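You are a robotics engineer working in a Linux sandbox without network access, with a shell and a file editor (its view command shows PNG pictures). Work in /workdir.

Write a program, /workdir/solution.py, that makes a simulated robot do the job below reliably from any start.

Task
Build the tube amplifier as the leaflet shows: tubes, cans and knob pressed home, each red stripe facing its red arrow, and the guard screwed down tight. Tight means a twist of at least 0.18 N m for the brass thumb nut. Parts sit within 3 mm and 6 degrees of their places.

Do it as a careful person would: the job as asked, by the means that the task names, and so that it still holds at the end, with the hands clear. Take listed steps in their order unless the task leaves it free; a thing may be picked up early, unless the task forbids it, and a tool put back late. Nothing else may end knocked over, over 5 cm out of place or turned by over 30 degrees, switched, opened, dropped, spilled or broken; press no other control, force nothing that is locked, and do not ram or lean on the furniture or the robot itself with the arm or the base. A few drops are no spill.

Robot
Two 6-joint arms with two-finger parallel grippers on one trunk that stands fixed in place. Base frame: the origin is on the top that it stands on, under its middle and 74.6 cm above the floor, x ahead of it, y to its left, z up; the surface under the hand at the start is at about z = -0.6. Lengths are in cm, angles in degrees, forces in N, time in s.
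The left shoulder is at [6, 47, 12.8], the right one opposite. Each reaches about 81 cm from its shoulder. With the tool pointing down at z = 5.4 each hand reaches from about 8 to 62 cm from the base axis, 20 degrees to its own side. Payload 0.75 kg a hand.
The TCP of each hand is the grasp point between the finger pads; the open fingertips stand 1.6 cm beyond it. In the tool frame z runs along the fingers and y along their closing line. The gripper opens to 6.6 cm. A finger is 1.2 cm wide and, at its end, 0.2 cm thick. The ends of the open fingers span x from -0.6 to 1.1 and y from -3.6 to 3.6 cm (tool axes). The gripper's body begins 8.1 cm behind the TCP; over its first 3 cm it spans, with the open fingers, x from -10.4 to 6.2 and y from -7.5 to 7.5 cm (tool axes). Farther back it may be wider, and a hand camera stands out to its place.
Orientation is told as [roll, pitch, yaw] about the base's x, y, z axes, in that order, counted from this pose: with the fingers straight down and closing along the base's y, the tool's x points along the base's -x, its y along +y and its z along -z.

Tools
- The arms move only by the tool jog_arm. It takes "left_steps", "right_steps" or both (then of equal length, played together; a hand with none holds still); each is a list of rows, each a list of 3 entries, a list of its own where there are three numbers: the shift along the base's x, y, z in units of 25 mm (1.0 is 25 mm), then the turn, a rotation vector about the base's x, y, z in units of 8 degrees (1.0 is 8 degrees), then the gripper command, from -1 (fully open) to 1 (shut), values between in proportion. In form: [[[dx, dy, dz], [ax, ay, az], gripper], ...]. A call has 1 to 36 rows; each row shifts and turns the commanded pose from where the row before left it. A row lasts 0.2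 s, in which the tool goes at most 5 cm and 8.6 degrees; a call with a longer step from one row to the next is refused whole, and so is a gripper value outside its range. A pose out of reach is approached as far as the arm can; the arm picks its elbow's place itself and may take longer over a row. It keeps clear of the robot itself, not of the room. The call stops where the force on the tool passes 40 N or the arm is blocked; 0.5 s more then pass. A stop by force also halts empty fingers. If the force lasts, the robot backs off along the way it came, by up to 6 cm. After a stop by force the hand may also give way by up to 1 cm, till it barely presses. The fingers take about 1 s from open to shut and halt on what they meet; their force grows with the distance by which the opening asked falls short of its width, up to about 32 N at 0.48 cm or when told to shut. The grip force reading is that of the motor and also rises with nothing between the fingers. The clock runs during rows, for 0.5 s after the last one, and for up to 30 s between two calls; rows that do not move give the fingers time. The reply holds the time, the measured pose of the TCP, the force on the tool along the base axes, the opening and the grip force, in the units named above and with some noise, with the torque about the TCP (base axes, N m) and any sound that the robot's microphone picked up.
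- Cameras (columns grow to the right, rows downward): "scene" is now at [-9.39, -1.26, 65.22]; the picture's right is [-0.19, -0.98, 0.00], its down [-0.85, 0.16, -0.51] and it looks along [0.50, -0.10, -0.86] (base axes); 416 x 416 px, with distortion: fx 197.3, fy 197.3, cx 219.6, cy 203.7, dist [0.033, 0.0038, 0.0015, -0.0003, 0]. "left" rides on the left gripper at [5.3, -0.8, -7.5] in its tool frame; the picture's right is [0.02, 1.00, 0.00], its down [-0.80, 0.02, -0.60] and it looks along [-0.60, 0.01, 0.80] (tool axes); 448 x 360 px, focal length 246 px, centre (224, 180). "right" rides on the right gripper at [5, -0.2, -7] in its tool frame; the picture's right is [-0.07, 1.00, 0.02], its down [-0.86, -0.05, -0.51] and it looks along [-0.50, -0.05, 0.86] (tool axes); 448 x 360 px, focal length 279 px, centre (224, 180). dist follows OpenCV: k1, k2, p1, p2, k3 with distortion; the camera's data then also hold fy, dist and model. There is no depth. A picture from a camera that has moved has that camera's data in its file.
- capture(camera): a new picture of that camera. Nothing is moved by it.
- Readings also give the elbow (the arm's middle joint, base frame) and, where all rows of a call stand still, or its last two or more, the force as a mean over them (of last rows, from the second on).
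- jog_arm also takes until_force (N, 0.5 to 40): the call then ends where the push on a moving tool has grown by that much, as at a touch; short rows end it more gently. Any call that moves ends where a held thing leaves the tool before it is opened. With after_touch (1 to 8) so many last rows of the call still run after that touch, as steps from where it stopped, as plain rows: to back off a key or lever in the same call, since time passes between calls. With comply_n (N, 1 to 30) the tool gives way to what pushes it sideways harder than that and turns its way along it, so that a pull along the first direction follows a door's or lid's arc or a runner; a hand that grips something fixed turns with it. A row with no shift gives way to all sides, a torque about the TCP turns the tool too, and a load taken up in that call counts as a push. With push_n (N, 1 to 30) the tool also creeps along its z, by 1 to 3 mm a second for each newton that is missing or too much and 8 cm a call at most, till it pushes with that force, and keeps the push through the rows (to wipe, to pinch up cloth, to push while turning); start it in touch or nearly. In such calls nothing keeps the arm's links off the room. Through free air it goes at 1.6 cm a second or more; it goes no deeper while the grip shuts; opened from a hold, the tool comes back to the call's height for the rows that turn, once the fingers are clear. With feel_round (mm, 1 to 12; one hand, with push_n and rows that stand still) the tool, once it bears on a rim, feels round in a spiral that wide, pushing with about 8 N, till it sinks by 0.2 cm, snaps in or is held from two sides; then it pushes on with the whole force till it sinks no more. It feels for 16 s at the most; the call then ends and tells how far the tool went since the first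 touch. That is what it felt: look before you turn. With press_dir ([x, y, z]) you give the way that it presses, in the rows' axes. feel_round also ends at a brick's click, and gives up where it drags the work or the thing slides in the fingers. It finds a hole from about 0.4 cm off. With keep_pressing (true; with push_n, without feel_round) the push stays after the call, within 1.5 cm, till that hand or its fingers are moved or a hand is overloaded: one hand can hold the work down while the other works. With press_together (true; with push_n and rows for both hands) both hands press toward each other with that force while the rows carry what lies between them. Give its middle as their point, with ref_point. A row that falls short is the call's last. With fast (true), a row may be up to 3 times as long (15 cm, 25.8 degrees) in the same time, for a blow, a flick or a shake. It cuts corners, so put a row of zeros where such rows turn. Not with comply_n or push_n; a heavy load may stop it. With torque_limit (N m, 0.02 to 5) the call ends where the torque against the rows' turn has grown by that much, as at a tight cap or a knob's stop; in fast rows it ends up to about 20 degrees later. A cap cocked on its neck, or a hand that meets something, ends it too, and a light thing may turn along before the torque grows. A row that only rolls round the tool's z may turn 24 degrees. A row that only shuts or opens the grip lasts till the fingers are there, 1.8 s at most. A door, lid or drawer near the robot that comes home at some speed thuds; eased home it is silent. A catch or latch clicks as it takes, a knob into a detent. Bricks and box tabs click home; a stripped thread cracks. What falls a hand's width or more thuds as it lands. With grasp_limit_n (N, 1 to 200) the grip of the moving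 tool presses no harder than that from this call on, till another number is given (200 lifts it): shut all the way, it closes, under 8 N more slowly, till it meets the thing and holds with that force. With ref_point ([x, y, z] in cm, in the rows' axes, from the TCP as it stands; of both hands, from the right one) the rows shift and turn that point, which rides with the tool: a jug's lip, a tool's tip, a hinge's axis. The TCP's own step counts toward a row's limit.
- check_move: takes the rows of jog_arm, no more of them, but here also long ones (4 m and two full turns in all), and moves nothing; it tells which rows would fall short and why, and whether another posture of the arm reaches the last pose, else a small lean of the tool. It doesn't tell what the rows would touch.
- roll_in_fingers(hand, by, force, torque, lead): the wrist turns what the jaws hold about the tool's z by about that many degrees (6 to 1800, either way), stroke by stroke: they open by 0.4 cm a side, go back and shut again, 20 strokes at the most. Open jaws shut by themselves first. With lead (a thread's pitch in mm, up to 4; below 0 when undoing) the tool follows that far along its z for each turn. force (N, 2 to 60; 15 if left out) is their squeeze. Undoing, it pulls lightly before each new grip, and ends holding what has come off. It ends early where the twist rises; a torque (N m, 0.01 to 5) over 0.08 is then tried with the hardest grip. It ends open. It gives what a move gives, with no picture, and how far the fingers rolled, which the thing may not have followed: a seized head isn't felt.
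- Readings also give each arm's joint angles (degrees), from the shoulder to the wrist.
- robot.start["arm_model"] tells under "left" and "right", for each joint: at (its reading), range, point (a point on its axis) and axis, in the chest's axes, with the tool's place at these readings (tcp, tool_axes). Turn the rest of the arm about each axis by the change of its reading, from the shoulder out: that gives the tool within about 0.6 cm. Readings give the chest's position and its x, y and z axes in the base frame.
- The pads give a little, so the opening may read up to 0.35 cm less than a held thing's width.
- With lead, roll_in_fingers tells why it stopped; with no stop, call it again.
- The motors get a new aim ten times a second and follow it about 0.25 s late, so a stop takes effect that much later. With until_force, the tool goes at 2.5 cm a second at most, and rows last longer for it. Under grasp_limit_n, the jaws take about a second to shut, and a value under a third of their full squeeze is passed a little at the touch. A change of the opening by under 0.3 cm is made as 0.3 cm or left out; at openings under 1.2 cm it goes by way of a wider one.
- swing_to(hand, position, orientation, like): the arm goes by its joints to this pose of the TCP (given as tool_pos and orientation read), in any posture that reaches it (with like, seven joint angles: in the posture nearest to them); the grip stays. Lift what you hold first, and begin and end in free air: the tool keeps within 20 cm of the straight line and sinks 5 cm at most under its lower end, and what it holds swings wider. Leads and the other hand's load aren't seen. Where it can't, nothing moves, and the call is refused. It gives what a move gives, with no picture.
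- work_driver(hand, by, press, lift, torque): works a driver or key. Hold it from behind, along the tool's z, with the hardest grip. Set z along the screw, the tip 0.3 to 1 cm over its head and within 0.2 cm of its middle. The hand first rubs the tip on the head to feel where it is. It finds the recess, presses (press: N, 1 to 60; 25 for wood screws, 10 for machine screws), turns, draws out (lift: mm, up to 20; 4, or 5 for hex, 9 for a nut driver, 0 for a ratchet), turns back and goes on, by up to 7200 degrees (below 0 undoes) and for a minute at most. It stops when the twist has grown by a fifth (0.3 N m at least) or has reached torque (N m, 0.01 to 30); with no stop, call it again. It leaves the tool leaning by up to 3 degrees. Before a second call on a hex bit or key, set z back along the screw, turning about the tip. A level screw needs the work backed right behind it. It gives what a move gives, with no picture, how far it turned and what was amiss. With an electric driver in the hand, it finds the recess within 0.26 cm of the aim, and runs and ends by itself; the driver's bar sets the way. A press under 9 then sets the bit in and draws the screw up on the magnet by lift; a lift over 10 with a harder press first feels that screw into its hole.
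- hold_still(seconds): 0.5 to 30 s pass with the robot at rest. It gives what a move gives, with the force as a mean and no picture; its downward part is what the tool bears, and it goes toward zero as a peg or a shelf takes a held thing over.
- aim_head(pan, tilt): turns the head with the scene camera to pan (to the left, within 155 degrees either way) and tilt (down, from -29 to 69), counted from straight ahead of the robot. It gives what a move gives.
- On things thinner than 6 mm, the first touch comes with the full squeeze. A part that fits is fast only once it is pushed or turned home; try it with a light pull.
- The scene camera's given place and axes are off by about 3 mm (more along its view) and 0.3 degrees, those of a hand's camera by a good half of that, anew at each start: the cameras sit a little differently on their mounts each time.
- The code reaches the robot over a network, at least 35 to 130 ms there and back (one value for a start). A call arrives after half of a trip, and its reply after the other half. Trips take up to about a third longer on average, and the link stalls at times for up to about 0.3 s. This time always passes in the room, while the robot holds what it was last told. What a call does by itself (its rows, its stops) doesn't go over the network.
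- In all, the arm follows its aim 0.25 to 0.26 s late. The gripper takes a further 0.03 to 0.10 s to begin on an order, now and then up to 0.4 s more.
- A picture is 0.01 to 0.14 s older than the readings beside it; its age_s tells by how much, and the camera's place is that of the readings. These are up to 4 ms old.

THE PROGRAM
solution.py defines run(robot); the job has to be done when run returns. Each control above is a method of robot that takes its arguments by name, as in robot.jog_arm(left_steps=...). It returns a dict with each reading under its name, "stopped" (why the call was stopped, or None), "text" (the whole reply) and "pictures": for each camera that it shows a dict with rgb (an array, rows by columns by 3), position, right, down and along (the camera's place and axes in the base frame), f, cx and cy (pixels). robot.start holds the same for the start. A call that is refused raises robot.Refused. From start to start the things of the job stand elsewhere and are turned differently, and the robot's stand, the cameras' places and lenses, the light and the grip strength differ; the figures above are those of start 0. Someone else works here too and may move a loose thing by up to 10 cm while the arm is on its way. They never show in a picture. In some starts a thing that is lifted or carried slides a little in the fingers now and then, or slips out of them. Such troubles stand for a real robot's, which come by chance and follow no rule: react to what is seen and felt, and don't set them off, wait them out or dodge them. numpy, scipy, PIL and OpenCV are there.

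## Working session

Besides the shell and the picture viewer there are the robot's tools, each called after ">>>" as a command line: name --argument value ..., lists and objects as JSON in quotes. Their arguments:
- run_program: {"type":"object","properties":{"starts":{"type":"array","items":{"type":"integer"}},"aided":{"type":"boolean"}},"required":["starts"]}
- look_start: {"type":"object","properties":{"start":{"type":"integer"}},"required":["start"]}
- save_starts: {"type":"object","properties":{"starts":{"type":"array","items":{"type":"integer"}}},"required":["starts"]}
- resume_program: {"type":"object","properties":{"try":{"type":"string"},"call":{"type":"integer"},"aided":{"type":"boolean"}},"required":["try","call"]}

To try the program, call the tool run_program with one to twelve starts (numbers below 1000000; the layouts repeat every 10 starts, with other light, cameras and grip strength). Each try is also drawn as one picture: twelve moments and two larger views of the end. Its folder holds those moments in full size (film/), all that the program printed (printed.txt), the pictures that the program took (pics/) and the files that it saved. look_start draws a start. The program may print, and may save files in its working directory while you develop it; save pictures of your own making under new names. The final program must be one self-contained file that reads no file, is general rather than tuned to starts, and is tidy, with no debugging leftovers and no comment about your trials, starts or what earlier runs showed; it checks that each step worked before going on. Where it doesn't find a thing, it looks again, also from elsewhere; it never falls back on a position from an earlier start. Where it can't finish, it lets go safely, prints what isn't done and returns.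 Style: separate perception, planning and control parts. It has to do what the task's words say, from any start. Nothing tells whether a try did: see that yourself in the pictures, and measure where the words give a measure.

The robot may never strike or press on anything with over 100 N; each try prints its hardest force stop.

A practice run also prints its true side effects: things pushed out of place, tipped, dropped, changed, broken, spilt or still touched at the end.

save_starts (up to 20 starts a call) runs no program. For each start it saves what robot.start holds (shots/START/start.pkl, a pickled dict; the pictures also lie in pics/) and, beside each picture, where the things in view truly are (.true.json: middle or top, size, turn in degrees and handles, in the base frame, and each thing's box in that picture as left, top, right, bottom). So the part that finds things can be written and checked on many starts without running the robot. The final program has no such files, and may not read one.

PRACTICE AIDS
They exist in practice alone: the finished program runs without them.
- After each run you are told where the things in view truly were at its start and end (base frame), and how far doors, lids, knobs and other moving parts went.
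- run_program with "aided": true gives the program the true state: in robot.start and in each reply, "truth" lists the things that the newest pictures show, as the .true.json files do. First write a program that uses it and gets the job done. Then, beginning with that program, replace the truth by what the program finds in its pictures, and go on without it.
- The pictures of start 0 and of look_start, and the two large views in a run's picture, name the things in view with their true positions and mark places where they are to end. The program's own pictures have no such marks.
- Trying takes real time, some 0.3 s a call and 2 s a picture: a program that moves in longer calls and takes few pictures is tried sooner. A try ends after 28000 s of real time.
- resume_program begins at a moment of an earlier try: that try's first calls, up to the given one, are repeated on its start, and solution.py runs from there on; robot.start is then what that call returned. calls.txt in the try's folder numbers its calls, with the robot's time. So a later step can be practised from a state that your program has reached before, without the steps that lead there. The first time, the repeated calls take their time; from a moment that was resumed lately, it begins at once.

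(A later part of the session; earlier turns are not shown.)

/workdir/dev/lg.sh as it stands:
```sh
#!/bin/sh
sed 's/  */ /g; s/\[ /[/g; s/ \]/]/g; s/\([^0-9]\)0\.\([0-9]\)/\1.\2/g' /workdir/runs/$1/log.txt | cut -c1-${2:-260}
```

>>> run_program --starts '[40,41,42,43,54,55,46,37,58,49,33,57]' --aided true

```text
start 40: the program ran to its end; ended at 2928 s after 1578 calls; force stops 0; side effects: none; picture: runs/028_start40/film.png
truly, at the start (base frame, cm): amplifier chassis middle [41.1, -12.3, 8.8], turned 102.0 degrees; guard pillar middle [47.3, -33.2, 5.5], turned -23.0 degrees; guard pillar middle [49.8, -38.2, 5.5], turned 105.0 degrees; tube guard middle [28.2, -37.3, 2.0], turned 92.0 degrees; large vacuum tube middle [45.4, 13.1, 1.9], turned 160.0 degrees; large vacuum tube middle [41.4, 25.6, 1.9], turned -1.0 degrees; small vacuum tube middle [23.5, 0.7, 1.4], turned -48.0 degrees; small vacuum tube middle [18.9, 14.1, 0.4], turned 175.0 degrees; capacitor can middle [48.6, 7.9, 1.6], turned 26.0 degrees; capacitor can middle [24.8, -8.6, 1.6], turned 79.0 degrees; brass thumb nut middle [24.0, -43.5, 1.2], turned -147.0 degrees; brass thumb nut middle [20.5, -14.8, 0.2], turned -1.0 degrees; volume knob middle [15.7, 18.8, 0.3], turned 43.0 degrees; amplifier project board middle [38.1, -10.8, 0.9], turned -88.0 degrees; amplifier leaflet middle [66.6, 5.3, 12.3], turned -90.0 degrees
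truly, at the end (base frame, cm): amplifier chassis middle [40.6, -12.1, 8.8], turned 102.0 degrees; guard pillar middle [38.7, -1.6, 10.5], turned -111.0 degrees; guard pillar middle [43.3, -22.3, 10.5], turned 89.0 degrees; tube guard middle [41.1, -11.9, 15.8], turned 102.0 degrees; large vacuum tube middle [41.6, -14.7, 9.7], turned 101.0 degrees; large vacuum tube middle [40.4, -9.3, 9.7], turned 102.0 degrees; small vacuum tube middle [42.6, -18.9, 8.6], turned 152.0 degrees; small vacuum tube middle [39.5, -5.0, 8.6], turned 23.0 degrees; capacitor can middle [33.7, -5.0, 8.3], turned -60.0 degrees; capacitor can middle [37.4, -21.4, 8.3], turned -60.0 degrees; brass thumb nut middle [43.3, -22.4, 16.9], turned 113.0 degrees; brass thumb nut middle [38.7, -1.6, 16.9], turned -25.0 degrees; purple band t-shirt middle [30.9, 48.5, 3.8], its own corners (two of the hem, then the upper outer ends) [[17.9, 48.1, -0.1], [31.6, 51.0, -0.4], [21.1, 35.9, -0.5], [22.8, 54.6, -0.5]], the middle of its top edge [43.9, 46.1, -0.1], 13% lying open; duster middle [33.9, -66.9, 0.9], its own corners [[28.1, -65.1, 0.6], [29.0, -73.2, -0.5], [41.8, -60.1, -0.5], [36.3, -53.1, -0.3]], 32% lying open

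start 41: the program ran to its end; ended at 2056 s after 1146 calls; force stops 0; side effects: wj amp nut1 is still touched; picture: runs/028_start41/film.png
truly, at the start (base frame, cm): amplifier chassis middle [37.2, 10.9, 9.0], turned 156.0 degrees; guard pillar middle [41.0, -14.2, 5.7], turned 109.0 degrees; guard pillar middle [45.6, -18.6, 5.7], turned -167.0 degrees; tube guard middle [23.6, -18.2, 2.2], turned 90.0 degrees; large vacuum tube middle [42.3, 25.3, 2.1], turned 79.0 degrees; large vacuum tube middle [40.3, 43.5, 2.1], turned -29.0 degrees; small vacuum tube middle [14.5, 30.4, 0.6], turned 51.0 degrees; small vacuum tube middle [23.8, 23.6, 1.6], turned -83.0 degrees; capacitor can middle [38.5, 36.8, 1.8], turned -142.0 degrees; capacitor can middle [15.6, 25.8, 0.7], turned 139.0 degrees; brass thumb nut middle [14.9, -22.4, 0.3], turned -30.0 degrees; brass thumb nut middle [31.4, -19.8, 1.3], turned -70.0 degrees; volume knob middle [13.3, 10.2, 0.4], turned 10.0 degrees; duster middle [28.4, -47.8, 1.0], its own corners [[22.7, -45.7, 0.7], [23.2, -53.9, -0.4], [36.5, -41.2, -0.4], [31.3, -34.0, -0.2]], 32% lying open; purple band t-shirt middle [29.4, 67.7, 3.9], its own corners (two of the hem, then the upper outer ends) [[16.4, 67.8, 0.0], [30.2, 70.2, -0.3], [19.2, 55.5, -0.4], [21.5, 74.1, -0.4]], the middle of its top edge [42.3, 64.8, 0.0], 13% lying open; amplifier leaflet middle [63.8, 24.4, 13.5], turned -91.0 degrees
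truly, at the end (base frame, cm): amplifier chassis middle [37.3, 10.9, 9.0], turned 155.0 degrees; guard pillar middle [27.7, 15.8, 10.7], turned 94.0 degrees; guard pillar middle [47.2, 6.8, 10.7], turned 167.0 degrees; tube guard middle [37.5, 11.3, 16.1], turned 156.0 degrees; large vacuum tube middle [34.9, 12.5, 9.9], turned 156.0 degrees; large vacuum tube middle [40.0, 10.2, 9.9], turned 161.0 degrees; small vacuum tube middle [44.0, 8.4, 8.8], turned 54.0 degrees; small vacuum tube middle [30.9, 14.3, 8.8], turned -125.0 degrees; capacitor can middle [27.4, 9.7, 8.5], turned -135.0 degrees; capacitor can middle [42.8, 2.7, 8.5], turned -158.0 degrees; brass thumb nut middle [14.9, -22.4, 0.3], turned -30.0 degrees; brass thumb nut middle [47.0, 7.0, 20.2], turned 37.0 degrees; amplifier project board middle [34.6, 8.2, 1.0], turned -90.0 degrees; amplifier leaflet middle [63.8, 24.4, 13.5], turned -91.0 degrees; duster middle [28.4, -47.8, 1.0], its own corners [[22.7, -45.7, 0.7], [23.2, -53.9, -0.4], [36.5, -41.2, -0.4], [31.3, -34.0, -0.2]], 32% lying open
  r = _umath_linalg.det(a, signature=signature)

start 42: the program ran to its end; ended at 3184 s after 1700 calls; force stops 0; side effects: none; picture: runs/028_start42/film.png
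truly, at the start (base frame, cm): amplifier chassis middle [40.1, 6.2, 8.4], turned -95.0 degrees; guard pillar middle [42.8, -17.5, 5.3], turned 75.0 degrees; guard pillar middle [41.1, -22.3, 5.3], turned 106.0 degrees; tube guard middle [24.6, -18.4, 2.1], turned 86.0 degrees; large vacuum tube middle [44.3, 28.0, 1.9], turned -92.0 degrees; large vacuum tube middle [47.9, 36.8, 1.9], turned 128.0 degrees; small vacuum tube middle [20.5, 18.2, 0.8], turned -106.0 degrees; small vacuum tube middle [26.8, 18.9, 1.5], turned -173.0 degrees; capacitor can middle [42.2, 23.6, 1.7], turned -29.0 degrees; capacitor can middle [19.6, 26.8, 0.8], turned 109.0 degrees; brass thumb nut middle [15.3, 0.1, 0.3], turned 156.0 degrees; brass thumb nut middle [26.1, 1.9, 1.3], turned 43.0 degrees; volume knob middle [22.0, 6.0, 1.4], turned -142.0 degrees; amplifier project board middle [37.0, 5.2, 1.0], turned -95.0 degrees; amplifier leaflet middle [68.5, 19.3, 12.7], turned -95.0 degrees
truly, at the end (base frame, cm): amplifier chassis middle [39.4, 6.3, 8.4], turned -97.0 degrees; guard pillar middle [40.1, 16.2, 10.0], turned -6.0 degrees; guard pillar middle [37.7, -3.6, 10.0], turned 99.0 degrees; tube guard middle [38.9, 6.3, 15.0], turned 83.0 degrees; large vacuum tube middle [38.6, 3.7, 9.3], turned -100.0 degrees; large vacuum tube middle [39.2, 8.9, 9.3], turned -96.0 degrees; small vacuum tube middle [38.1, -0.3, 8.2], turned -42.0 degrees; small vacuum tube middle [39.7, 12.9, 8.2], turned 143.0 degrees; capacitor can middle [43.2, -2.1, 7.9], turned -84.0 degrees; capacitor can middle [45.1, 13.5, 7.9], turned 24.0 degrees; brass thumb nut middle [40.2, 16.2, 16.0], turned 154.0 degrees; brass thumb nut middle [37.7, -3.6, 16.0], turned 149.0 degrees; volume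 knob middle [33.9, 6.9, 6.3], turned 122.0 degrees; duster middle [26.3, -50.0, 1.1], its own corners [[20.7, -47.5, 0.8], [20.6, -55.7, -0.3], [34.8, -44.2, -0.3], [30.2, -36.6, -0.2]], 32% lying open; purple band t-shirt middle [36.8, 64.9, 4.0], its own corners (two of the hem, then the upper outer ends) [[23.8, 66.1, 0.0], [37.8, 67.3, -0.2], [25.5, 53.6, -0.3], [29.5, 72.0, -0.3]], the middle of its top edge [49.3, 61.0, 0.1], 13% lying open

start 43: the program ran to its end; ended at 2784 s after 1577 calls; force stops 3, the hardest at 58 N; side effects: none; picture: runs/028_start43/film.png
truly, at the start (base frame, cm): amplifier chassis middle [37.6, 17.2, 8.7], turned -92.0 degrees; guard pillar middle [40.2, -2.8, 5.5], turned 65.0 degrees; guard pillar middle [43.8, -11.2, 5.5], turned -150.0 degrees; tube guard middle [22.9, -8.1, 2.0], turned 88.0 degrees; large vacuum tube middle [43.7, 54.0, 1.9], turned -40.0 degrees; large vacuum tube middle [45.5, 43.7, 1.9], turned 22.0 degrees; small vacuum tube middle [21.6, 24.9, 1.4], turned -79.0 degrees; small vacuum tube middle [17.3, 56.2, 0.5], turned 149.0 degrees; capacitor can middle [39.8, 32.8, 1.6], turned -24.0 degrees; capacitor can middle [20.1, 20.5, 1.6], turned -100.0 degrees; brass thumb nut middle [15.6, -8.4, 0.2], turned 134.0 degrees; brass thumb nut middle [14.1, 7.7, 0.2], turned -42.0 degrees; volume knob middle [16.1, 31.7, 0.3], turned -7.0 degrees; duster middle [26.3, -38.4, 0.9], its own corners [[20.6, -36.1, 0.7], [20.9, -44.2, -0.5], [34.7, -32.1, -0.5], [29.7, -24.7, -0.3]], 32% lying open; amplifier project board middle [34.7, 17.3, 0.9], turned -92.0 degrees; amplifier leaflet middle [65.5, 37.1, 11.8], turned -93.0 degrees
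truly, at the end (base frame, cm): amplifier chassis middle [37.7, 17.0, 8.7], turned -92.0 degrees; guard pillar middle [40.2, -2.8, 5.5], turned 65.0 degrees; guard pillar middle [43.8, -11.2, 5.5], turned -150.0 degrees; tube guard middle [22.9, -8.1, 2.0], turned 88.0 degrees; large vacuum tube middle [37.1, 14.3, 9.6], turned -93.0 degrees; large vacuum tube middle [37.3, 19.8, 9.6], turned -92.0 degrees; small vacuum tube middle [37.5, 24.1, 8.5], turned -17.0 degrees; small vacuum tube middle [36.9, 10.1, 8.5], turned -18.0 degrees; capacitor can middle [42.4, 8.5, 8.2], turned 61.0 degrees; capacitor can middle [43.1, 25.1, 8.2], turned -81.0 degrees; brass thumb nut middle [15.6, -8.4, 0.2], turned 134.0 degrees; brass thumb nut middle [14.1, 7.7, 0.2], turned -42.0 degrees; volume knob middle [16.1, 31.7, 0.3], turned -7.0 degrees; duster middle [26.3, -38.4, 0.9], its own corners [[20.6, -36.1, 0.7], [20.9, -44.2, -0.5], [34.7, -32.1, -0.5], [29.7, -24.7, -0.3]], 32% lying open; purple band t-shirt middle [32.0, 77.0, 3.8], its own corners (two of the hem, then the upper outer ends) [[19.0, 77.5, 0.0], [32.9, 79.4, -0.4], [21.2, 65.2, -0.5], [24.4, 83.7, -0.5]], the middle of its top edge [44.7, 73.6, -0.1], 13% lying open; amplifier project board middle [34.7, 17.3, 0.9], turned -92.0 degrees

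start 54: the program ran to its end; ended at 3272 s after 1828 calls; force stops 0; side effects: none; picture: runs/028_start54/film.png
truly, at the start (base frame, cm): amplifier chassis middle [40.2, 12.2, 8.4], turned -85.0 degrees; guard pillar middle [45.1, -14.6, 5.2], turned -15.0 degrees; guard pillar middle [43.5, -21.6, 5.2], turned -178.0 degrees; tube guard middle [26.5, -17.4, 1.8], turned 88.0 degrees; large vacuum tube middle [43.9, 31.0, 1.7], turned 31.0 degrees; large vacuum tube middle [41.0, 47.1, 1.6], turned 131.0 degrees; small vacuum tube middle [17.2, 19.8, 0.3], turned -140.0 degrees; small vacuum tube middle [15.2, 28.8, 0.3], turned -14.0 degrees; capacitor can middle [46.4, 35.9, 1.5], turned -68.0 degrees; capacitor can middle [18.1, 15.4, 0.5], turned -1.0 degrees; brass thumb nut middle [38.2, -28.1, 1.0], turned -40.0 degrees; brass thumb nut middle [32.1, -20.4, 1.0], turned 139.0 degrees; volume knob middle [24.0, 10.1, 1.1], turned 81.0 degrees; duster middle [30.9, -48.2, 0.8], its own corners [[25.2, -46.2, 0.5], [25.8, -54.3, -0.6], [39.0, -41.7, -0.6], [33.7, -34.5, -0.5]], 32% lying open; amplifier project board middle [36.9, 7.7, 0.7], turned -90.0 degrees; amplifier leaflet middle [66.2, 25.9, 13.0], turned -90.0 degrees
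truly, at the end (base frame, cm): amplifier chassis middle [39.8, 12.3, 8.4], turned -86.0 degrees; guard pillar middle [38.5, 22.6, 10.0], turned -61.0 degrees; guard pillar middle [40.1, 2.0, 10.0], turned 162.0 degrees; tube guard middle [39.3, 12.2, 15.2], turned 94.0 degrees; large vacuum tube middle [39.5, 9.6, 9.3], turned -85.0 degrees; large vacuum tube middle [39.1, 15.0, 9.3], turned -86.0 degrees; small vacuum tube middle [39.8, 5.4, 8.2], turned -29.0 degrees; small vacuum tube middle [38.8, 19.2, 8.2], turned 135.0 degrees; capacitor can middle [45.4, 4.6, 7.9], turned -28.0 degrees; capacitor can middle [44.1, 20.8, 8.0], turned 74.0 degrees; brass thumb nut middle [38.5, 22.6, 16.2], turned -116.0 degrees; brass thumb nut middle [40.1, 2.0, 16.2], turned -100.0 degrees; volume knob middle [34.0, 11.9, 6.2], turned -168.0 degrees; duster middle [30.9, -48.2, 0.8], its own corners [[25.2, -46.2, 0.5], [25.8, -54.3, -0.6], [39.0, -41.7, -0.6], [33.7, -34.5, -0.5]], 32% lying open; purple band t-shirt middle [31.6, 67.2, 3.5], its own corners (two of the hem, then the upper outer ends) [[18.6, 67.3, -0.3], [32.4, 69.7, -0.5], [21.4, 55.0, -0.6], [23.7, 73.6, -0.6]], the middle of its top edge [44.4, 64.4, -0.2], 13% lying open

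start 55: the program ran to its end; ended at 919 s after 528 calls; force stops 0; side effects: none; picture: runs/028_start55/film.png
truly, at the start (base frame, cm): amplifier chassis middle [40.8, -8.7, 8.7], turned -86.0 degrees; guard pillar middle [46.5, -27.9, 5.4], turned -93.0 degrees; guard pillar middle [45.2, -37.8, 5.4], turned -92.0 degrees; tube guard middle [26.3, -33.8, 1.9], turned 90.0 degrees; large vacuum tube middle [43.8, 29.1, 1.8], turned -81.0 degrees; large vacuum tube middle [48.2, 13.2, 1.8], turned 85.0 degrees; small vacuum tube middle [19.0, 6.4, 0.8], turned -86.0 degrees; small vacuum tube middle [17.0, -9.4, 0.3], turned -76.0 degrees; capacitor can middle [42.9, 21.7, 1.5], turned 48.0 degrees; capacitor can middle [24.9, -9.3, 1.5], turned -101.0 degrees; brass thumb nut middle [17.9, -15.1, 0.1], turned -152.0 degrees; brass thumb nut middle [35.1, -40.6, 1.1], turned 2.0 degrees; volume knob middle [18.3, 3.1, 0.2], turned -13.0 degrees; amplifier project board middle [37.5, -7.8, 0.8], turned -90.0 degrees; amplifier leaflet middle [66.5, 11.6, 13.3], turned -89.0 degrees; duster middle [31.1, -63.7, 0.8], its own corners [[25.3, -61.6, 0.5], [25.9, -69.7, -0.7], [39.2, -57.2, -0.7], [34.0, -49.9, -0.5]], 32% lying open
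truly, at the end (base frame, cm): amplifier chassis middle [40.8, -8.7, 8.7], turned -86.0 degrees; guard pillar middle [46.5, -27.9, 5.4], turned -93.0 degrees; guard pillar middle [45.2, -37.8, 5.4], turned -92.0 degrees; tube guard middle [26.3, -33.8, 1.9], turned 90.0 degrees; large vacuum tube middle [43.8, 29.1, 1.8], turned -81.0 degrees; large vacuum tube middle [48.2, 13.2, 1.8], turned 85.0 degrees; small vacuum tube middle [19.0, 6.5, 0.7], turned -90.0 degrees; small vacuum tube middle [17.0, -9.4, 0.3], turned -76.0 degrees; capacitor can middle [45.4, 0.2, 8.2], turned -143.0 degrees; capacitor can middle [42.4, -0.3, 6.5], turned -7.0 degrees; brass thumb nut middle [17.9, -15.1, 0.1], turned -152.0 degrees; brass thumb nut middle [35.1, -40.6, 1.1], turned 2.0 degrees; volume knob middle [18.3, 3.1, 0.2], turned -13.0 degrees; purple band t-shirt middle [32.6, 51.8, 3.6], its own corners (two of the hem, then the upper outer ends) [[19.6, 51.9, -0.3], [33.4, 54.2, -0.6], [22.3, 39.6, -0.6], [24.8, 58.3, -0.6]], the middle of its top edge [45.5, 48.8, -0.2], 13% lying open; duster middle [31.1, -63.7, 0.8], its own corners [[25.3, -61.6, 0.5], [25.9, -69.7, -0.7], [39.2, -57.2, -0.7], [34.0, -49.9, -0.5]], 32% lying open

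start 46: the program ran to its end; ended at 3022 s after 1652 calls; force stops 0; side effects: none; picture: runs/028_start46/film.png
truly, at the start (base frame, cm): amplifier chassis middle [44.0, 18.8, 9.0], turned -77.0 degrees; guard pillar middle [45.8, -5.1, 5.8], turned -138.0 degrees; guard pillar middle [43.5, -11.1, 5.8], turned 70.0 degrees; tube guard middle [23.8, -7.9, 2.4], turned -94.0 degrees; large vacuum tube middle [45.7, 42.5, 2.3], turned 171.0 degrees; large vacuum tube middle [51.6, 38.1, 2.3], turned -28.0 degrees; small vacuum tube middle [23.4, 37.7, 0.8], turned -167.0 degrees; small vacuum tube middle [18.1, 56.7, 0.8], turned -14.0 degrees; capacitor can middle [49.2, 50.1, 2.0], turned 66.0 degrees; capacitor can middle [23.2, 59.2, 1.0], turned 112.0 degrees; brass thumb nut middle [19.3, -8.6, 1.6], turned -132.0 degrees; brass thumb nut middle [24.0, 14.4, 1.6], turned -154.0 degrees; volume knob middle [19.7, 36.8, 0.7], turned -107.0 degrees; duster middle [25.6, -39.5, 1.3], its own corners [[20.1, -36.7, 1.1], [19.7, -44.9, -0.1], [34.4, -34.0, -0.1], [30.1, -26.2, 0.1]], 32% lying open; amplifier project board middle [38.5, 15.2, 1.3], turned -99.0 degrees
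truly, at the end (base frame, cm): amplifier chassis middle [42.9, 18.8, 9.0], turned -80.0 degrees; guard pillar middle [40.6, 28.9, 10.6], turned 141.0 degrees; guard pillar middle [44.2, 8.4, 10.6], turned 29.0 degrees; tube guard middle [42.4, 18.6, 15.8], turned -80.0 degrees; large vacuum tube middle [42.9, 16.0, 9.9], turned -81.0 degrees; large vacuum tube middle [42.0, 21.3, 9.9], turned -81.0 degrees; small vacuum tube middle [43.6, 11.9, 8.7], turned -92.0 degrees; small vacuum tube middle [41.3, 25.5, 8.7], turned 42.0 degrees; capacitor can middle [49.2, 11.6, 8.4], turned -174.0 degrees; capacitor can middle [46.4, 27.7, 8.4], turned -172.0 degrees; brass thumb nut middle [44.2, 8.5, 16.8], turned 145.0 degrees; brass thumb nut middle [40.7, 28.9, 16.8], turned 161.0 degrees; volume knob middle [37.2, 17.8, 6.8], turned 115.0 degrees; duster middle [25.6, -39.5, 1.3], its own corners [[20.1, -36.7, 1.1], [19.7, -44.9, -0.1], [34.4, -34.0, -0.1], [30.1, -26.2, 0.1]], 32% lying open; purple band t-shirt middle [41.0, 75.0, 4.2], its own corners (two of the hem, then the upper outer ends) [[28.0, 76.6, 0.4], [42.0, 77.3, 0.0], [29.2, 64.1, -0.1], [33.9, 82.3, -0.1]], the middle of its top edge [53.3, 70.5, 0.3], 13% lying open; amplifier project board middle [38.5, 15.2, 1.3], turned -99.0 degrees

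start 37: the program ran to its end; ended at 3125 s after 1736 calls; force stops 1, the hardest at 41 N; side effects: none; picture: runs/028_start37/film.png
truly, at the start (base frame, cm): amplifier chassis middle [39.6, 7.5, 8.4], turned -88.0 degrees; guard pillar middle [46.5, -17.7, 5.3], turned -43.0 degrees; guard pillar middle [44.4, -21.4, 5.3], turned 165.0 degrees; tube guard middle [27.7, -18.6, 2.0], turned 91.0 degrees; large vacuum tube middle [44.7, 42.8, 1.8], turned -6.0 degrees; large vacuum tube middle [36.8, 31.6, 5.0], turned 45.0 degrees; small vacuum tube middle [12.0, 24.5, 0.5], turned 2.0 degrees; small vacuum tube middle [21.3, 5.5, 1.0], turned -142.0 degrees; capacitor can middle [44.2, 32.2, 1.6], turned -136.0 degrees; capacitor can middle [18.9, 9.8, 0.7], turned -129.0 degrees; brass thumb nut middle [18.4, -23.3, 0.3], turned 5.0 degrees; brass thumb nut middle [20.6, -5.0, 0.3], turned -40.0 degrees; volume knob middle [22.5, 41.9, 0.9], turned -41.0 degrees; duster middle [31.5, -50.3, 1.0], its own corners [[25.8, -48.2, 0.7], [26.3, -56.4, -0.4], [39.7, -43.8, -0.4], [34.5, -36.6, -0.2]], 32% lying open; amplifier project board middle [38.3, 5.6, 0.9], turned -91.0 degrees; amplifier leaflet middle [68.2, 25.0, 12.7], turned -91.0 degrees
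truly, at the end (base frame, cm): amplifier chassis middle [39.0, 7.4, 8.4], turned -90.0 degrees; guard pillar middle [38.3, -1.3, 9.9], turned -37.0 degrees; guard pillar middle [38.4, 17.4, 9.9], turned -139.0 degrees; tube guard middle [38.6, 7.3, 15.0], turned 90.0 degrees; large vacuum tube middle [38.5, 4.8, 9.3], turned -88.0 degrees; large vacuum tube middle [38.5, 10.0, 9.3], turned -91.0 degrees; small vacuum tube middle [38.6, 0.7, 8.1], turned -98.0 degrees; small vacuum tube middle [38.5, 14.1, 8.1], turned 11.0 degrees; capacitor can middle [43.9, -0.5, 7.9], turned -34.0 degrees; capacitor can middle [43.7, 15.3, 7.9], turned -79.0 degrees; brass thumb nut middle [38.6, -2.7, 16.0], turned 17.0 degrees; brass thumb nut middle [38.4, 17.4, 16.0], turned 53.0 degrees; volume knob middle [33.4, 7.3, 6.2], turned -85.0 degrees; duster middle [31.5, -50.3, 1.0], its own corners [[25.8, -48.2, 0.7], [26.3, -56.4, -0.4], [39.7, -43.8, -0.4], [34.5, -36.6, -0.2]], 32% lying open; purple band t-shirt middle [33.9, 65.1, 3.9], its own corners (two of the hem, then the upper outer ends) [[20.8, 65.3, 0.0], [34.7, 67.6, -0.3], [23.4, 53.0, -0.4], [26.0, 71.7, -0.4]], the middle of its top edge [46.7, 62.1, 0.0], 13% lying open

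start 58: the program ran to its end; ended at 3463 s after 1992 calls; force stops 0; side effects: none; picture: runs/028_start58/film.png
truly, at the start (base frame, cm): amplifier chassis middle [42.5, 6.3, 8.8], turned 104.0 degrees; guard pillar middle [48.2, -17.3, 5.6], turned -92.0 degrees; guard pillar middle [46.4, -23.6, 5.6], turned 92.0 degrees; tube guard middle [28.2, -23.7, 2.2], turned 93.0 degrees; large vacuum tube middle [40.4, 28.4, 2.1], turned 159.0 degrees; large vacuum tube middle [42.6, 36.8, 2.1], turned 171.0 degrees; small vacuum tube middle [23.8, 16.1, 1.6], turned -112.0 degrees; small vacuum tube middle [19.1, 20.6, 1.1], turned -32.0 degrees; capacitor can middle [34.8, 22.7, 3.8], turned -25.0 degrees; capacitor can middle [17.3, 34.5, 0.8], turned -110.0 degrees; brass thumb nut middle [39.9, -18.0, 1.3], turned 167.0 degrees; brass thumb nut middle [33.2, -33.5, 1.3], turned 33.0 degrees; volume knob middle [15.4, 25.6, 0.5], turned -108.0 degrees; amplifier project board middle [37.7, 2.5, 1.1], turned -87.0 degrees; purple band t-shirt middle [29.7, 61.7, 4.0], its own corners (two of the hem, then the upper outer ends) [[16.6, 61.1, 0.0], [30.3, 64.2, -0.2], [20.0, 48.9, -0.3], [21.4, 67.7, -0.3]], the middle of its top edge [42.6, 59.4, 0.1], 13% lying open
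truly, at the end (base frame, cm): amplifier chassis middle [41.7, 5.6, 8.8], turned 99.0 degrees; guard pillar middle [40.5, 16.0, 10.4], turned 103.0 degrees; guard pillar middle [43.7, -4.6, 10.4], turned 68.0 degrees; tube guard middle [42.2, 5.6, 15.7], turned 99.0 degrees; large vacuum tube middle [41.7, 8.4, 9.7], turned 99.0 degrees; large vacuum tube middle [42.5, 3.0, 9.7], turned 99.0 degrees; small vacuum tube middle [43.2, -1.2, 8.6], turned 140.0 degrees; small vacuum tube middle [41.0, 12.6, 8.6], turned -2.0 degrees; capacitor can middle [38.0, -3.3, 8.3], turned -31.0 degrees; capacitor can middle [35.4, 12.9, 8.3], turned -77.0 degrees; brass thumb nut middle [40.5, 16.0, 16.7], turned -26.0 degrees; brass thumb nut middle [43.8, -4.7, 16.7], turned -8.0 degrees; volume knob middle [47.4, 6.5, 6.6], turned -53.0 degrees; purple band t-shirt middle [29.7, 61.7, 4.0], its own corners (two of the hem, then the upper outer ends) [[16.6, 61.1, 0.0], [30.3, 64.2, -0.2], [20.0, 48.9, -0.3], [21.4, 67.7, -0.3]], the middle of its top edge [42.6, 59.4, 0.1], 13% lying open; duster middle [34.3, -53.7, 1.1], its own corners [[28.4, -51.9, 0.8], [29.4, -60.1, -0.3], [42.0, -46.8, -0.3], [36.4, -39.8, -0.2]], 32% lying open

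start 49: the program ran to its end; ended at 1303 s after 724 calls; force stops 0; side effects: wj amp knob is still touched; picture: runs/028_start49/film.png
truly, at the start (base frame, cm): amplifier chassis middle [39.0, -3.4, 8.7], turned -91.0 degrees; guard pillar middle [44.2, -22.4, 5.6], turned 106.0 degrees; guard pillar middle [39.4, -28.9, 5.6], turned 22.0 degrees; tube guard middle [23.5, -26.3, 2.4], turned 62.0 degrees; large vacuum tube middle [36.9, 11.3, 2.2], turned -99.0 degrees; large vacuum tube middle [39.5, 25.4, 2.2], turned 173.0 degrees; small vacuum tube middle [22.9, 7.2, 1.8], turned -15.0 degrees; small vacuum tube middle [17.0, 6.5, 0.9], turned -78.0 degrees; capacitor can middle [43.3, 16.7, 2.0], turned 149.0 degrees; capacitor can middle [18.5, 24.7, 1.1], turned -165.0 degrees; brass thumb nut middle [27.4, -32.4, 1.6], turned 9.0 degrees; brass thumb nut middle [12.8, -29.9, 0.6], turned 105.0 degrees; volume knob middle [16.5, 15.3, 0.7], turned -159.0 degrees; amplifier project board middle [35.1, -2.0, 1.3], turned -93.0 degrees; amplifier leaflet middle [63.9, 13.3, 12.6], turned -95.0 degrees
truly, at the end (base frame, cm): amplifier chassis middle [39.1, -3.4, 8.7], turned -91.0 degrees; guard pillar middle [44.2, -22.4, 5.6], turned 106.0 degrees; guard pillar middle [39.4, -28.9, 5.6], turned 22.0 degrees; tube guard middle [23.5, -26.3, 2.4], turned 62.0 degrees; large vacuum tube middle [38.6, -5.9, 9.6], turned -90.0 degrees; large vacuum tube middle [38.6, -0.7, 9.6], turned -90.0 degrees; small vacuum tube middle [38.5, -10.0, 8.5], turned -11.0 degrees; small vacuum tube middle [38.7, 3.3, 8.5], turned -5.0 degrees; capacitor can middle [43.7, -11.4, 8.3], turned -177.0 degrees; brass thumb nut middle [27.4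, -32.4, 1.6], turned 9.0 degrees; brass thumb nut middle [12.8, -29.9, 0.6], turned 105.0 degrees; volume knob middle [33.6, -3.3, 9.7], turned 34.0 degrees; amplifier project board middle [35.1, -2.0, 1.3], turned -93.0 degrees; duster middle [25.5, -58.5, 1.4], its own corners [[19.8, -56.2, 1.1], [20.0, -64.4, -0.1], [33.8, -52.3, -0.1], [28.9, -44.9, 0.1]], 32% lying open; amplifier leaflet middle [63.9, 13.3, 12.6], turned -95.0 degrees
  r = _umath_linalg.det(a, signature=signature)

start 33: the program ran to its end; ended at 3602 s after 2030 calls; force stops 1, the hardest at 40 N; side effects: none; picture: runs/028_start33/film.png
truly, at the start (base frame, cm): amplifier chassis middle [37.6, 17.2, 8.7], turned -92.0 degrees; guard pillar middle [40.2, -2.8, 5.5], turned 65.0 degrees; guard pillar middle [43.8, -11.2, 5.5], turned -150.0 degrees; tube guard middle [22.9, -8.1, 2.0], turned 88.0 degrees; large vacuum tube middle [43.7, 54.0, 1.9], turned -40.0 degrees; large vacuum tube middle [45.5, 43.7, 1.9], turned 22.0 degrees; small vacuum tube middle [21.6, 24.9, 1.4], turned -79.0 degrees; small vacuum tube middle [17.3, 56.2, 0.5], turned 149.0 degrees; capacitor can middle [39.8, 32.8, 1.6], turned -24.0 degrees; capacitor can middle [20.1, 20.5, 1.6], turned -100.0 degrees; brass thumb nut middle [15.6, -8.4, 0.2], turned 134.0 degrees; brass thumb nut middle [14.1, 7.7, 0.2], turned -42.0 degrees; volume knob middle [16.1, 31.7, 0.3], turned -7.0 degrees; duster middle [26.3, -38.4, 0.9], its own corners [[20.6, -36.1, 0.7], [20.9, -44.2, -0.5], [34.7, -32.1, -0.5], [29.7, -24.7, -0.3]], 32% lying open; amplifier project board middle [34.7, 17.3, 0.9], turned -92.0 degrees; amplifier leaflet middle [65.5, 37.1, 11.8], turned -93.0 degrees
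truly, at the end (base frame, cm): amplifier chassis middle [39.0, 17.6, 8.7], turned -94.0 degrees; guard pillar middle [47.1, -1.9, 1.1], turned 96.0 degrees; guard pillar middle [39.3, 28.2, 10.4], turned 143.0 degrees; tube guard middle [23.4, -7.1, 2.0], turned 86.0 degrees; large vacuum tube middle [38.3, 15.0, 9.6], turned -95.0 degrees; large vacuum tube middle [38.7, 20.4, 9.6], turned -92.0 degrees; small vacuum tube middle [39.0, 24.7, 8.5], turned 142.0 degrees; small vacuum tube middle [37.9, 10.7, 8.5], turned -42.0 degrees; capacitor can middle [43.4, 9.0, 8.2], turned 57.0 degrees; capacitor can middle [44.6, 25.5, 8.2], turned 97.0 degrees; brass thumb nut middle [15.6, -8.4, 0.2], turned 134.0 degrees; brass thumb nut middle [14.1, 7.7, 0.2], turned -42.0 degrees; volume knob middle [33.1, 18.1, 6.5], turned 35.0 degrees; amplifier leaflet middle [65.5, 37.1, 11.8], turned -93.0 degrees; amplifier project board middle [36.0, 17.9, 0.9], turned -94.0 degrees; duster middle [26.3, -38.4, 0.9], its own corners [[20.6, -36.1, 0.7], [20.9, -44.2, -0.5], [34.7, -32.1, -0.5], [29.7, -24.7, -0.3]], 32% lying open

start 57: the program ran to its end; ended at 2696 s after 1481 calls; force stops 0; side effects: none; picture: runs/028_start57/film.png
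truly, at the start (base frame, cm): amplifier chassis middle [39.6, 7.5, 8.4], turned -88.0 degrees; guard pillar middle [46.5, -17.7, 5.3], turned -43.0 degrees; guard pillar middle [44.4, -21.4, 5.3], turned 165.0 degrees; tube guard middle [27.7, -18.6, 2.0], turned 91.0 degrees; large vacuum tube middle [44.7, 42.8, 1.8], turned -6.0 degrees; large vacuum tube middle [36.8, 31.6, 5.0], turned 45.0 degrees; small vacuum tube middle [12.0, 24.5, 0.5], turned 2.0 degrees; small vacuum tube middle [21.3, 5.5, 1.0], turned -142.0 degrees; capacitor can middle [44.2, 32.2, 1.6], turned -136.0 degrees; capacitor can middle [18.9, 9.8, 0.7], turned -129.0 degrees; brass thumb nut middle [18.4, -23.3, 0.3], turned 5.0 degrees; brass thumb nut middle [20.6, -5.0, 0.3], turned -40.0 degrees; volume knob middle [22.5, 41.9, 0.9], turned -41.0 degrees; amplifier project board middle [38.3, 5.6, 0.9], turned -91.0 degrees; amplifier leaflet middle [68.2, 25.0, 12.7], turned -91.0 degrees; purple band t-shirt middle [33.9, 65.1, 3.9], its own corners (two of the hem, then the upper outer ends) [[20.8, 65.3, 0.0], [34.7, 67.6, -0.3], [23.4, 53.0, -0.4], [26.0, 71.7, -0.4]], the middle of its top edge [46.7, 62.1, 0.0], 13% lying open
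truly, at the end (base frame, cm): amplifier chassis middle [39.1, 7.3, 8.4], turned -90.0 degrees; guard pillar middle [38.6, -2.8, 9.9], turned -39.0 degrees; guard pillar middle [38.6, 17.3, 9.9], turned -160.0 degrees; tube guard middle [38.6, 7.3, 15.0], turned 90.0 degrees; large vacuum tube middle [38.6, 4.7, 9.3], turned -89.0 degrees; large vacuum tube middle [38.6, 9.9, 9.3], turned -91.0 degrees; small vacuum tube middle [38.6, 0.6, 8.1], turned -100.0 degrees; small vacuum tube middle [38.6, 14.0, 8.1], turned -15.0 degrees; capacitor can middle [43.9, -0.6, 7.9], turned -102.0 degrees; capacitor can middle [43.9, 15.2, 7.9], turned 100.0 degrees; brass thumb nut middle [38.6, -2.8, 16.0], turned 147.0 degrees; brass thumb nut middle [38.6, 17.3, 16.0], turned -21.0 degrees; volume knob middle [33.5, 7.3, 6.2], turned -84.0 degrees; duster middle [31.5, -50.3, 1.0], its own corners [[25.8, -48.2, 0.7], [26.3, -56.4, -0.4], [39.7, -43.8, -0.4], [34.5, -36.6, -0.2]], 32% lying open; purple band t-shirt middle [33.9, 65.1, 3.9], its own corners (two of the hem, then the upper outer ends) [[20.8, 65.3, 0.0], [34.7, 67.6, -0.3], [23.4, 53.0, -0.4], [26.0, 71.7, -0.4]], the middle of its top edge [46.7, 62.1, 0.0], 13% lying open
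```

```bash
cd /workdir; cat dev/sb.sh dev/part.sh; sh dev/sb.sh 028 | cut -c1-190
```

```text
#!/bin/sh
for d in /workdir/runs/$1_start*; do echo "--- $(basename $d)"; grep -E '^(==|SETBACK|END|Trace|rss)' $d/log.txt | sed "s/'//g; s/^SETBACK/  !/; s/^== \(.*\) \([0-9]*\) \([0-9]*\)\.[0-9] \([0-9]*\)$/\1@\2,\3s/; s/thumb //; s/ tube//; s/ by//" | awk '/^  !/{printf "\n%s\n",$0; next}{printf "%s | ",$0}' | grep -v '^$' | cut -c1-${2:-330}; done
#!/bin/sh
# run, seat regex, width
/workdir/dev/lg.sh $1 ${3:-150} | awk "/^== /{p=0} /^== $2/{p=1} p" | grep -v "^ chassis\|^ dip\|^ at \|^ hover"
--- 028_start33
can C1@98,173s | can C2@219,419s | large V2@312,582s | large V3@467,835s | small V1@574,1035s | small V4@665,1201s | 
  ! 684 70 the left arm could not go straight to its goal [bring, pick_up, grasp, glide]
knob@787,1388s | pillar V1@858,1492s | 
  ! 896 91 the fingers did not shut on the pillar [bring, pick_up, grasp]
pillar V4@981,1712s | 
  ! 1173 107 no pillar was found [bring, pick_up, choose]
  ! 1389 107 no pillar was found [bring, pick_up, choose]
  ! 1603 107 no pillar was found [bring, pick_up, choose]
  ! 1828 115 no pillar was found [bring, pick_up, choose]
Traceback (most recent call last): | rss 435 cpu 633 | 
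--- 028_start37
can C1@103,184s | can C2@192,379s | large V2@302,572s | large V3@375,698s | small V1@460,851s | small V4@542,1000s | knob@620,1132s | pillar V1@717,1283s | pillar V4@822,1465s | 
  ! 899 98 the pillar V4 is not home [secure]
  ! 918 102 the pillar V4 is not home [secure]
  ! 938 106 the pillar V4 is not in its seat [secure, rests_well]
  ! 958 110 the pillar V4 is not home [secure]
  ! 978 114 the pillar V4 is not home [secure]
  ! 998 118 the pillar V4 is not home [secure]
guard@998,1756s | nut V1@1082,1893s | nut V4@1495,2620s | END 1736 3124.8 [pillar V4] | rss 388 cpu 136 | 
--- 028_start40
can C1@107,184s | can C2@207,379s | 
  ! 237 19 the can was not seen in the left hand [bring, pass_on]
  ! 254 22 the can was not seen in the left hand [bring, pass_on]
large V2@353,648s | large V3@448,832s | small V1@524,967s | 
  ! 554 59 the small was not seen in the left hand [bring, pass_on]
small V4@616,1133s | knob@689,1254s | pillar V1@794,1418s | pillar V4@873,1546s | guard@942,1672s | nut V1@1004,1763s | nut V4@1220,2215s | END 1578 2927.9 [] | rss 383 cpu 137 | 
--- 028_start41
can C1@95,156s | 
  ! 122 6 the can was not seen in the left hand [bring, pass_on]
  ! 140 9 the can was not seen in the left hand [bring, pass_on]
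can C2@242,449s | 
  ! 269 26 the can was not seen in the left hand [bring, pass_on]
  ! 287 29 the can was not seen in the left hand [bring, pass_on]
large V2@430,786s | large V3@529,966s | small V1@630,1150s | small V4@728,1331s | knob@833,1542s | pillar V1@884,1620s | pillar V4@952,1733s | guard@1022,1854s | nut V1@1094,1968s | Tracebac
--- 028_start42
can C1@94,171s | 
  ! 121 6 the can was not seen in the left hand [bring, pass_on]
can C2@216,432s | large V2@357,666s | large V3@460,873s | small V1@668,1255s | small V4@755,1409s | 
  ! 780 81 the right arm was held up on its way [bring, pass_on, approach, reach, travel]
knob@852,1581s | pillar V1@914,1677s | pillar V4@992,1812s | guard@1062,1925s | nut V1@1163,2082s | nut V4@1442,2629s | END 1700 3184.2 [] | rss 369 cpu 136 | 
--- 028_start43
can C1@95,158s | can C2@230,411s | large V2@349,614s | large V3@437,772s | small V1@540,955s | small V4@641,1123s | 
  ! 714 70 the fingers did not get round the small [bring, pick_up, grasp]
  ! 822 85 the small V4 is not in its seat [secure, press_home, rests_well]
  ! 873 91 the small V4 is not in its seat [secure, press_home, rests_well]
  ! 1127 95 no small was found [bring, pick_up, choose]
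  ! 1360 97 no small was found [bring, pick_up, choose]
  ! 1577 97 no small was found [bring, pick_up, choose]
END 1577 2784.1 [small V4, knob, pillar V1, pillar by V4, guard, nut by V1, thumb nut by V4] | rss 435 cpu 677 | 
--- 028_start46
can C1@99,173s | can C2@204,387s | 
  ! 248 23 the can was not seen in the right hand [bring, pass_on]
  ! 265 26 the can was not seen in the right hand [bring, pass_on]
  ! 310 32 the can was not seen in the right hand [bring, pass_on]
  ! 327 35 the can was not seen in the right hand [bring, pass_on]
large V2@473,911s | large V3@572,1094s | small V1@671,1264s | small V4@758,1421s | knob@874,1614s | pillar V1@927,1692s | pillar V4@996,1814s | guard@1065,1931s | nut V1@1127,2024s | nut V4@
--- 028_start49
can C1@100,176s | 
  ! 132 6 the can was not seen in the left hand [bring, pass_on]
can C2@218,421s | large V2@302,557s | large V3@438,802s | small V1@535,978s | small V4@619,1130s | knob@699,1263s | Traceback (most recent call last): | rss 364 cpu 102 | 
--- 028_start54
can C1@95,161s | 
  ! 205 11 the can C1 stands on the rim of its seat [insert, push_in]
can C2@307,537s | large V2@406,709s | large V3@471,817s | small V1@616,1074s | small V4@711,1260s | knob@803,1416s | pillar V1@872,1520s | pillar V4@946,1653s | guard@1019,1776s | nut V1@108
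--- 028_start55
can C1@104,184s | 
  ! 273 11 the can C1 is not in its seat [secure, press_home, rests_well]
  ! 379 24 the can C1 is not in its seat [secure, press_home, rests_well]
can C2@468,817s | 
  ! 480 36 no hand can get at the can [bring, pick_up]
  ! 489 38 no hand can get at the can [bring, pick_up]
  ! 498 40 no hand can get at the can [bring, pick_up]
  ! 507 42 no hand can get at the can [bring, pick_up]
  ! 516 44 no hand can get at the can [bring, pick_up]
  ! 525 46 no hand can get at the can [bring, pick_up]
END 528 919.1 [can C2, large V2, large tube V3, small tube V1, small tube V4, knob, pillar V1, pillar by V4, guard, nut by V1, thumb nut by V4] | rss 380 cpu 95 | 
--- 028_start57
can C1@99,174s | can C2@189,362s | large V2@279,505s | large V3@354,631s | small V1@448,801s | small V4@543,970s | knob@621,1101s | pillar V1@708,1232s | pillar V4@813,1412s | guard@891,1533
--- 028_start58
can C1@104,167s | can C2@198,349s | large V2@301,526s | large V3@436,774s | small V1@537,963s | small V4@619,1102s | knob@709,1272s | pillar V1@798,1404s | pillar V4@886,1551s | guard@975,17
  ! 995 111 the fingers did not shut on the guard [bring, pick_up, grasp]
  ! 1017 114 the fingers did not shut on the guard [bring, pick_up, grasp]
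nut V1@1103,1930s | 
  ! 1669 173 the nut V1 is not home [secure]
nut V4@1767,3016s | END 1992 3462.7 [] | rss 380 cpu 148 | 
```

```bash
cd /workdir && for s in 41 49; do tail -42 runs/028_start$s/log.txt | grep -v '\^\^\|~~' | cut -c1-170 | tail -30 | grep -v 'File "/nix'; done
```

```text
  seating cost 1.7
    chassis [-0.04 -0.02 -0.02 -0.   -0.01 -0.09] 0.98 51 C[37.3, 10.9] 155.0 W[37.1 10.8  5.4] 155.4
    hold 179 [-0.22  0.01 -0.27 -0.03 12.7  -0.  ] 0.0 0.25 1 err [ 0.2 -0.1 -0.  -0.9] [ 0.1 -0.1 -0.3 11.7]
Traceback (most recent call last):
  File "solution.py", line 3026, in run
    try: f(Spy(robot))
  File "solution.py", line 3056, in run
    _run(robot); W = RIG[0].world
  File "solution.py", line 2946, in run
    assembly.fill(seat)
  File "solution.py", line 2904, in fill
    self.fitter.insert(self.handler.bring(seat), seat)
  File "solution.py", line 2686, in insert
    felt = self.enter(arm, seat, goal) @ goal
  File "solution.py", line 2642, in enter
    mouth = self.find_rim(arm, shift(z=self.world.scale * seat.entry) @ goal)
  File "solution.py", line 2635, in find_rim
    arm.glide(arm.above(beside @ tool, 0.8), speed=0.5, rest=3)
  File "solution.py", line 1941, in glide
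    step = untwist(inverse(self.pose) @ target)
  File "solution.py", line 91, in untwist
    spin = Rotation.from_matrix(pose[..., :3, :3]).as_rotvec(degrees=True)
  File "scipy/spatial/transform/_rotation.pyx", line 1159, in scipy.spatial.transform._rotation.Rotation.from_matrix
    u, s, vh = gufunc(a, signature=signature)
numpy.linalg.LinAlgError: SVD did not converge

rss 365 cpu 137
  seating cost 0.8
    chassis [-0.01  0.02 -0.04  0.02  0.07  0.08] 0.77 60 C[39.1, -3.4] -91.0 W[39.4 -3.8  5.4] -91.5
    hold 116 [-0.24  0.01  0.3  -0.01 16.78 -0.  ] 0.0 0.22 1 err [ 0.1  0.  -0.  -1.8] [-0.1  0.   0.3 14.8]
Traceback (most recent call last):
  File "solution.py", line 3026, in run
    try: f(Spy(robot))
  File "solution.py", line 3056, in run
    _run(robot); W = RIG[0].world
  File "solution.py", line 2946, in run
    assembly.fill(seat)
  File "solution.py", line 2904, in fill
    self.fitter.insert(self.handler.bring(seat), seat)
  File "solution.py", line 2686, in insert
    felt = self.enter(arm, seat, goal) @ goal
  File "solution.py", line 2642, in enter
    mouth = self.find_rim(arm, shift(z=self.world.scale * seat.entry) @ goal)
  File "solution.py", line 2635, in find_rim
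    arm.glide(arm.above(beside @ tool, 0.8), speed=0.5, rest=3)
  File "solution.py", line 1941, in glide
    step = untwist(inverse(self.pose) @ target)
  File "solution.py", line 91, in untwist
    spin = Rotation.from_matrix(pose[..., :3, :3]).as_rotvec(degrees=True)
  File "scipy/spatial/transform/_rotation.pyx", line 1159, in scipy.spatial.transform._rotation.Rotation.from_matrix
    u, s, vh = gufunc(a, signature=signature)
numpy.linalg.LinAlgError: SVD did not converge

rss 364 cpu 102
```

```bash
cd /workdir && grep -h -B3 "was not seen in" runs/028_*/log.txt | cut -c1-150 | grep -v "^--\|pass " | sed 's/  */ /g' | head -40; cat dev/sh.py dev/crop.py
```

```text
 hold 51 [-0.2 0. 0.09 -0.03 0.68 -0.05] 0.02 0.01 0.45 2 err [ 0.1 0. 0.1 -1.2] [-0.1 0. 0.1 -0.6]
 take: off [ 0.02 0.13 0.01 -0.16 0.01 0.3 ] 0.14
SETBACK 237 19 the can was not seen in the left hand ['bring', 'pass_on']
 hold 55 [-0.2 -0. 0.09 -0.04 0.61 -0.06] 0.01 0.01 0.33 2 err [ 0.1 0.1 0.1 -1.1] [-0.1 0.1 0.1 -0.5]
 take: off [-0. 0.11 -0. -0.16 0.01 0.29] 0.06
SETBACK 254 22 the can was not seen in the left hand ['bring', 'pass_on']
 hold 96 [-0.14 -0.02 0.26 -0.01 0.62 0.11] 0.0 0.0 0.22 2 err [ 0.1 -0. 0.1 1.4] [-0. -0. 0.3 0.8]
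 take: off [ 0. -0.05 -0. 0.05 0.04 -0.09] 0.0
SETBACK 554 59 the small tube was not seen in the left hand ['bring', 'pass_on']
 hold 32 [-0.04 -0.01 0.04 -0.03 -0.56 0.28] 0.01 0.02 0.74 2 err [ 0.1 0. 0.1 -0.5] [ 0. 0. 0.1 -0.3]
 take: off [ 0.1 -0.05 0.04 -0.04 0.02 0.13] 0.01
SETBACK 122 6 the can was not seen in the left hand ['bring', 'pass_on']
 hold 36 [-0.05 -0.01 0.06 -0.03 -0.49 0.23] 0.04 0.07 0.52 2 err [-0. -0. 0.1 0. ] [-0. -0.1 0.1 0.1]
 take: off [ 0.12 -0.02 0.05 -0.02 0.02 0.06] 0.07
SETBACK 140 9 the can was not seen in the left hand ['bring', 'pass_on']
 hold 55 [-0.04 0.01 0.08 0. -0.53 -0. ] 0.03 0.05 0.61 2 err [0.1 0.1 0. 0.3] [0.1 0.1 0.1 0.2]
 take: off [ 0.12 -0.06 0.05 -0.05 0.02 0.16] 0.06
SETBACK 269 26 the can was not seen in the left hand ['bring', 'pass_on']
 hold 59 [-0.35 -0. 0.02 -0. -0.42 0.14] 0.02 0.02 0.66 2 err [ 0.4 -0. 0.1 -0.1] [ 0.1 -0. 0.1 -0.1]
 take: off [-0. 0. -0. -0. 0. -0.] 0.04
SETBACK 287 29 the can was not seen in the left hand ['bring', 'pass_on']
 hold 32 [-0.03 0.05 0.09 0.03 0.11 0.04] 0.11 0.12 0.72 2 err [-0.1 -0.2 0.3 0.3] [-0.1 -0.1 0.3 0.3]
 take: off [ 0.06 -0.03 0.03 0.04 0.07 -0.09] 0.11
SETBACK 121 6 the can was not seen in the left hand ['bring', 'pass_on']
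 hold 51 [ 0.06 0.01 -0.14 0.03 -1.16 -0.05] 0.01 0.01 0.46 2 err [-0.2 0. 0.1 4.7] [-0.2 0. -0. 3.5]
 take: off [ 0.13 0.06 0.05 -0.15 0.02 0.3 ] 0.02
SETBACK 248 23 the can was not seen in the right hand ['bring', 'pass_on']
 hold 55 [ 0.05 0.01 -0.11 0.02 -2. -0.05] 0.0 0.02 0.31 2 err [-0.3 0.1 0.2 4.2] [-0.2 0.1 0. 2.2]
 take: off [ 0.1 0.06 0.04 -0.02 0. 0.04] 0.01
SETBACK 265 26 the can was not seen in the right hand ['bring', 'pass_on']
 hold 62 [ 0. 0. 1.13 -0.03 19.05 0. ] 0.0 0.11 0.0 2 err [ -0.4 0. -1.8 -42.7] [ -0.5 0. -0.3 -23.7]
 take: off [ 0. -0.01 0. -0. 0. 0. ] 0.0
SETBACK 310 32 the can was not seen in the right hand ['bring', 'pass_on']
 hold 66 [ 0.05 0. -0.03 -0. -0.27 0. ] 0.0 0.0 0.0 2 err [ -0.5 0. -1.8 -42.9] [ -0.4 0. -1.8 -43.2]
 take: off [ 0.01 0.1 0. -0. 0. 0.01] 0.0
SETBACK 327 35 the can was not seen in the right hand ['bring', 'pass_on']
 hold 33 [ 0.06 -0. -0.06 0. 0.35 -0. ] 0.16 0.17 0.09 2 err [ 0.2 0.2 -0. 0.2] [ 0.2 0.2 -0.1 0.5]
 take: off [ 0.03 0.06 0.01 0.12 0. -0.29] 0.14
SETBACK 132 6 the can was not seen in the left hand ['bring', 'pass_on']
import sys,glob,cv2,numpy as np
run=glob.glob(f'/workdir/runs/{sys.argv[1]}')[0]; F=sorted(glob.glob(run+'/shown/*.jpg'))
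sel=eval('np.r_['+sys.argv[2]+']') if len(sys.argv)>2 else range(len(F)); cols=int(sys.argv[3]) if len(sys.argv)>3 else 4
w=min(1500//cols,896); ims=[cv2.resize(cv2.imread(F[k]),(w,w*360//448),interpolation=cv2.INTER_AREA) for k in sel if k<len(F)]
ims+=[ims[0]*0]*(-len(ims)%cols); cv2.imwrite('/tmp/m.png',np.vstack([np.hstack(ims[k:k+cols]) for k in range(0,len(ims),cols)])); print(len(F))
"""crop.py run:view ... : the held part with the believed model and fingers drawn"""
exec(open('/workdir/dev/off.py').read())
K={x.name:x for x in (CAN,LARGE_TUBE,SMALL_TUBE,PILLAR,KNOB,NUT,GUARD)}; ims=[]
for a in sys.argv[1:]:
    r,k=a.split(':'); r=r.replace('s','_start'); k=int(k); v=raw(r,k); w=V(r,k); nx=raw(r,k+1)
    name,pose=[(p[0],p[1]) for p in v['parts'] if p[3] or p[4]][0]; kind=K[name]; sc=v['scale']
    c=w.pixels(apply(pose,sc*Z*kind.length*.55)); h=int(w.focal[0]*6.5/norm(origin(pose)-w.eye)) if np.ndim(w.focal) else int(w.focal*6.5/norm(origin(pose)-w.eye)); z=370/(2*h)
    M=np.array([[z,0,185-z*c[0]],[0,z,185-z*c[1]]]); im=cv2.warpAffine(w.rgb,M,(370,370),flags=cv2.INTER_CUBIC)
    def dots(P,col):
        for q in w.pixels(P)@M[:,:2].T+M[:,2]: cv2.circle(im,tuple((q*16).astype(int).tolist()),18,col,-1,cv2.LINE_AA,4)
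    dots(apply(pose,visible_edges(kind,sc,pose,w).points),(255,0,255))
    for s in (-1,1): dots(apply(v['other'],finger_corners(nx['opening'],s)),(0,255,255))
    cv2.putText(im,a,(3,14),0,.5,(255,255,0),1); ims.append(im)
ims+=[ims[0]*0]*(-len(ims)%4); cv2.imwrite('/tmp/m.png',np.vstack([np.hstack(ims[k:k+4]) for k in range(0,len(ims),4)])[...,::-1])
```

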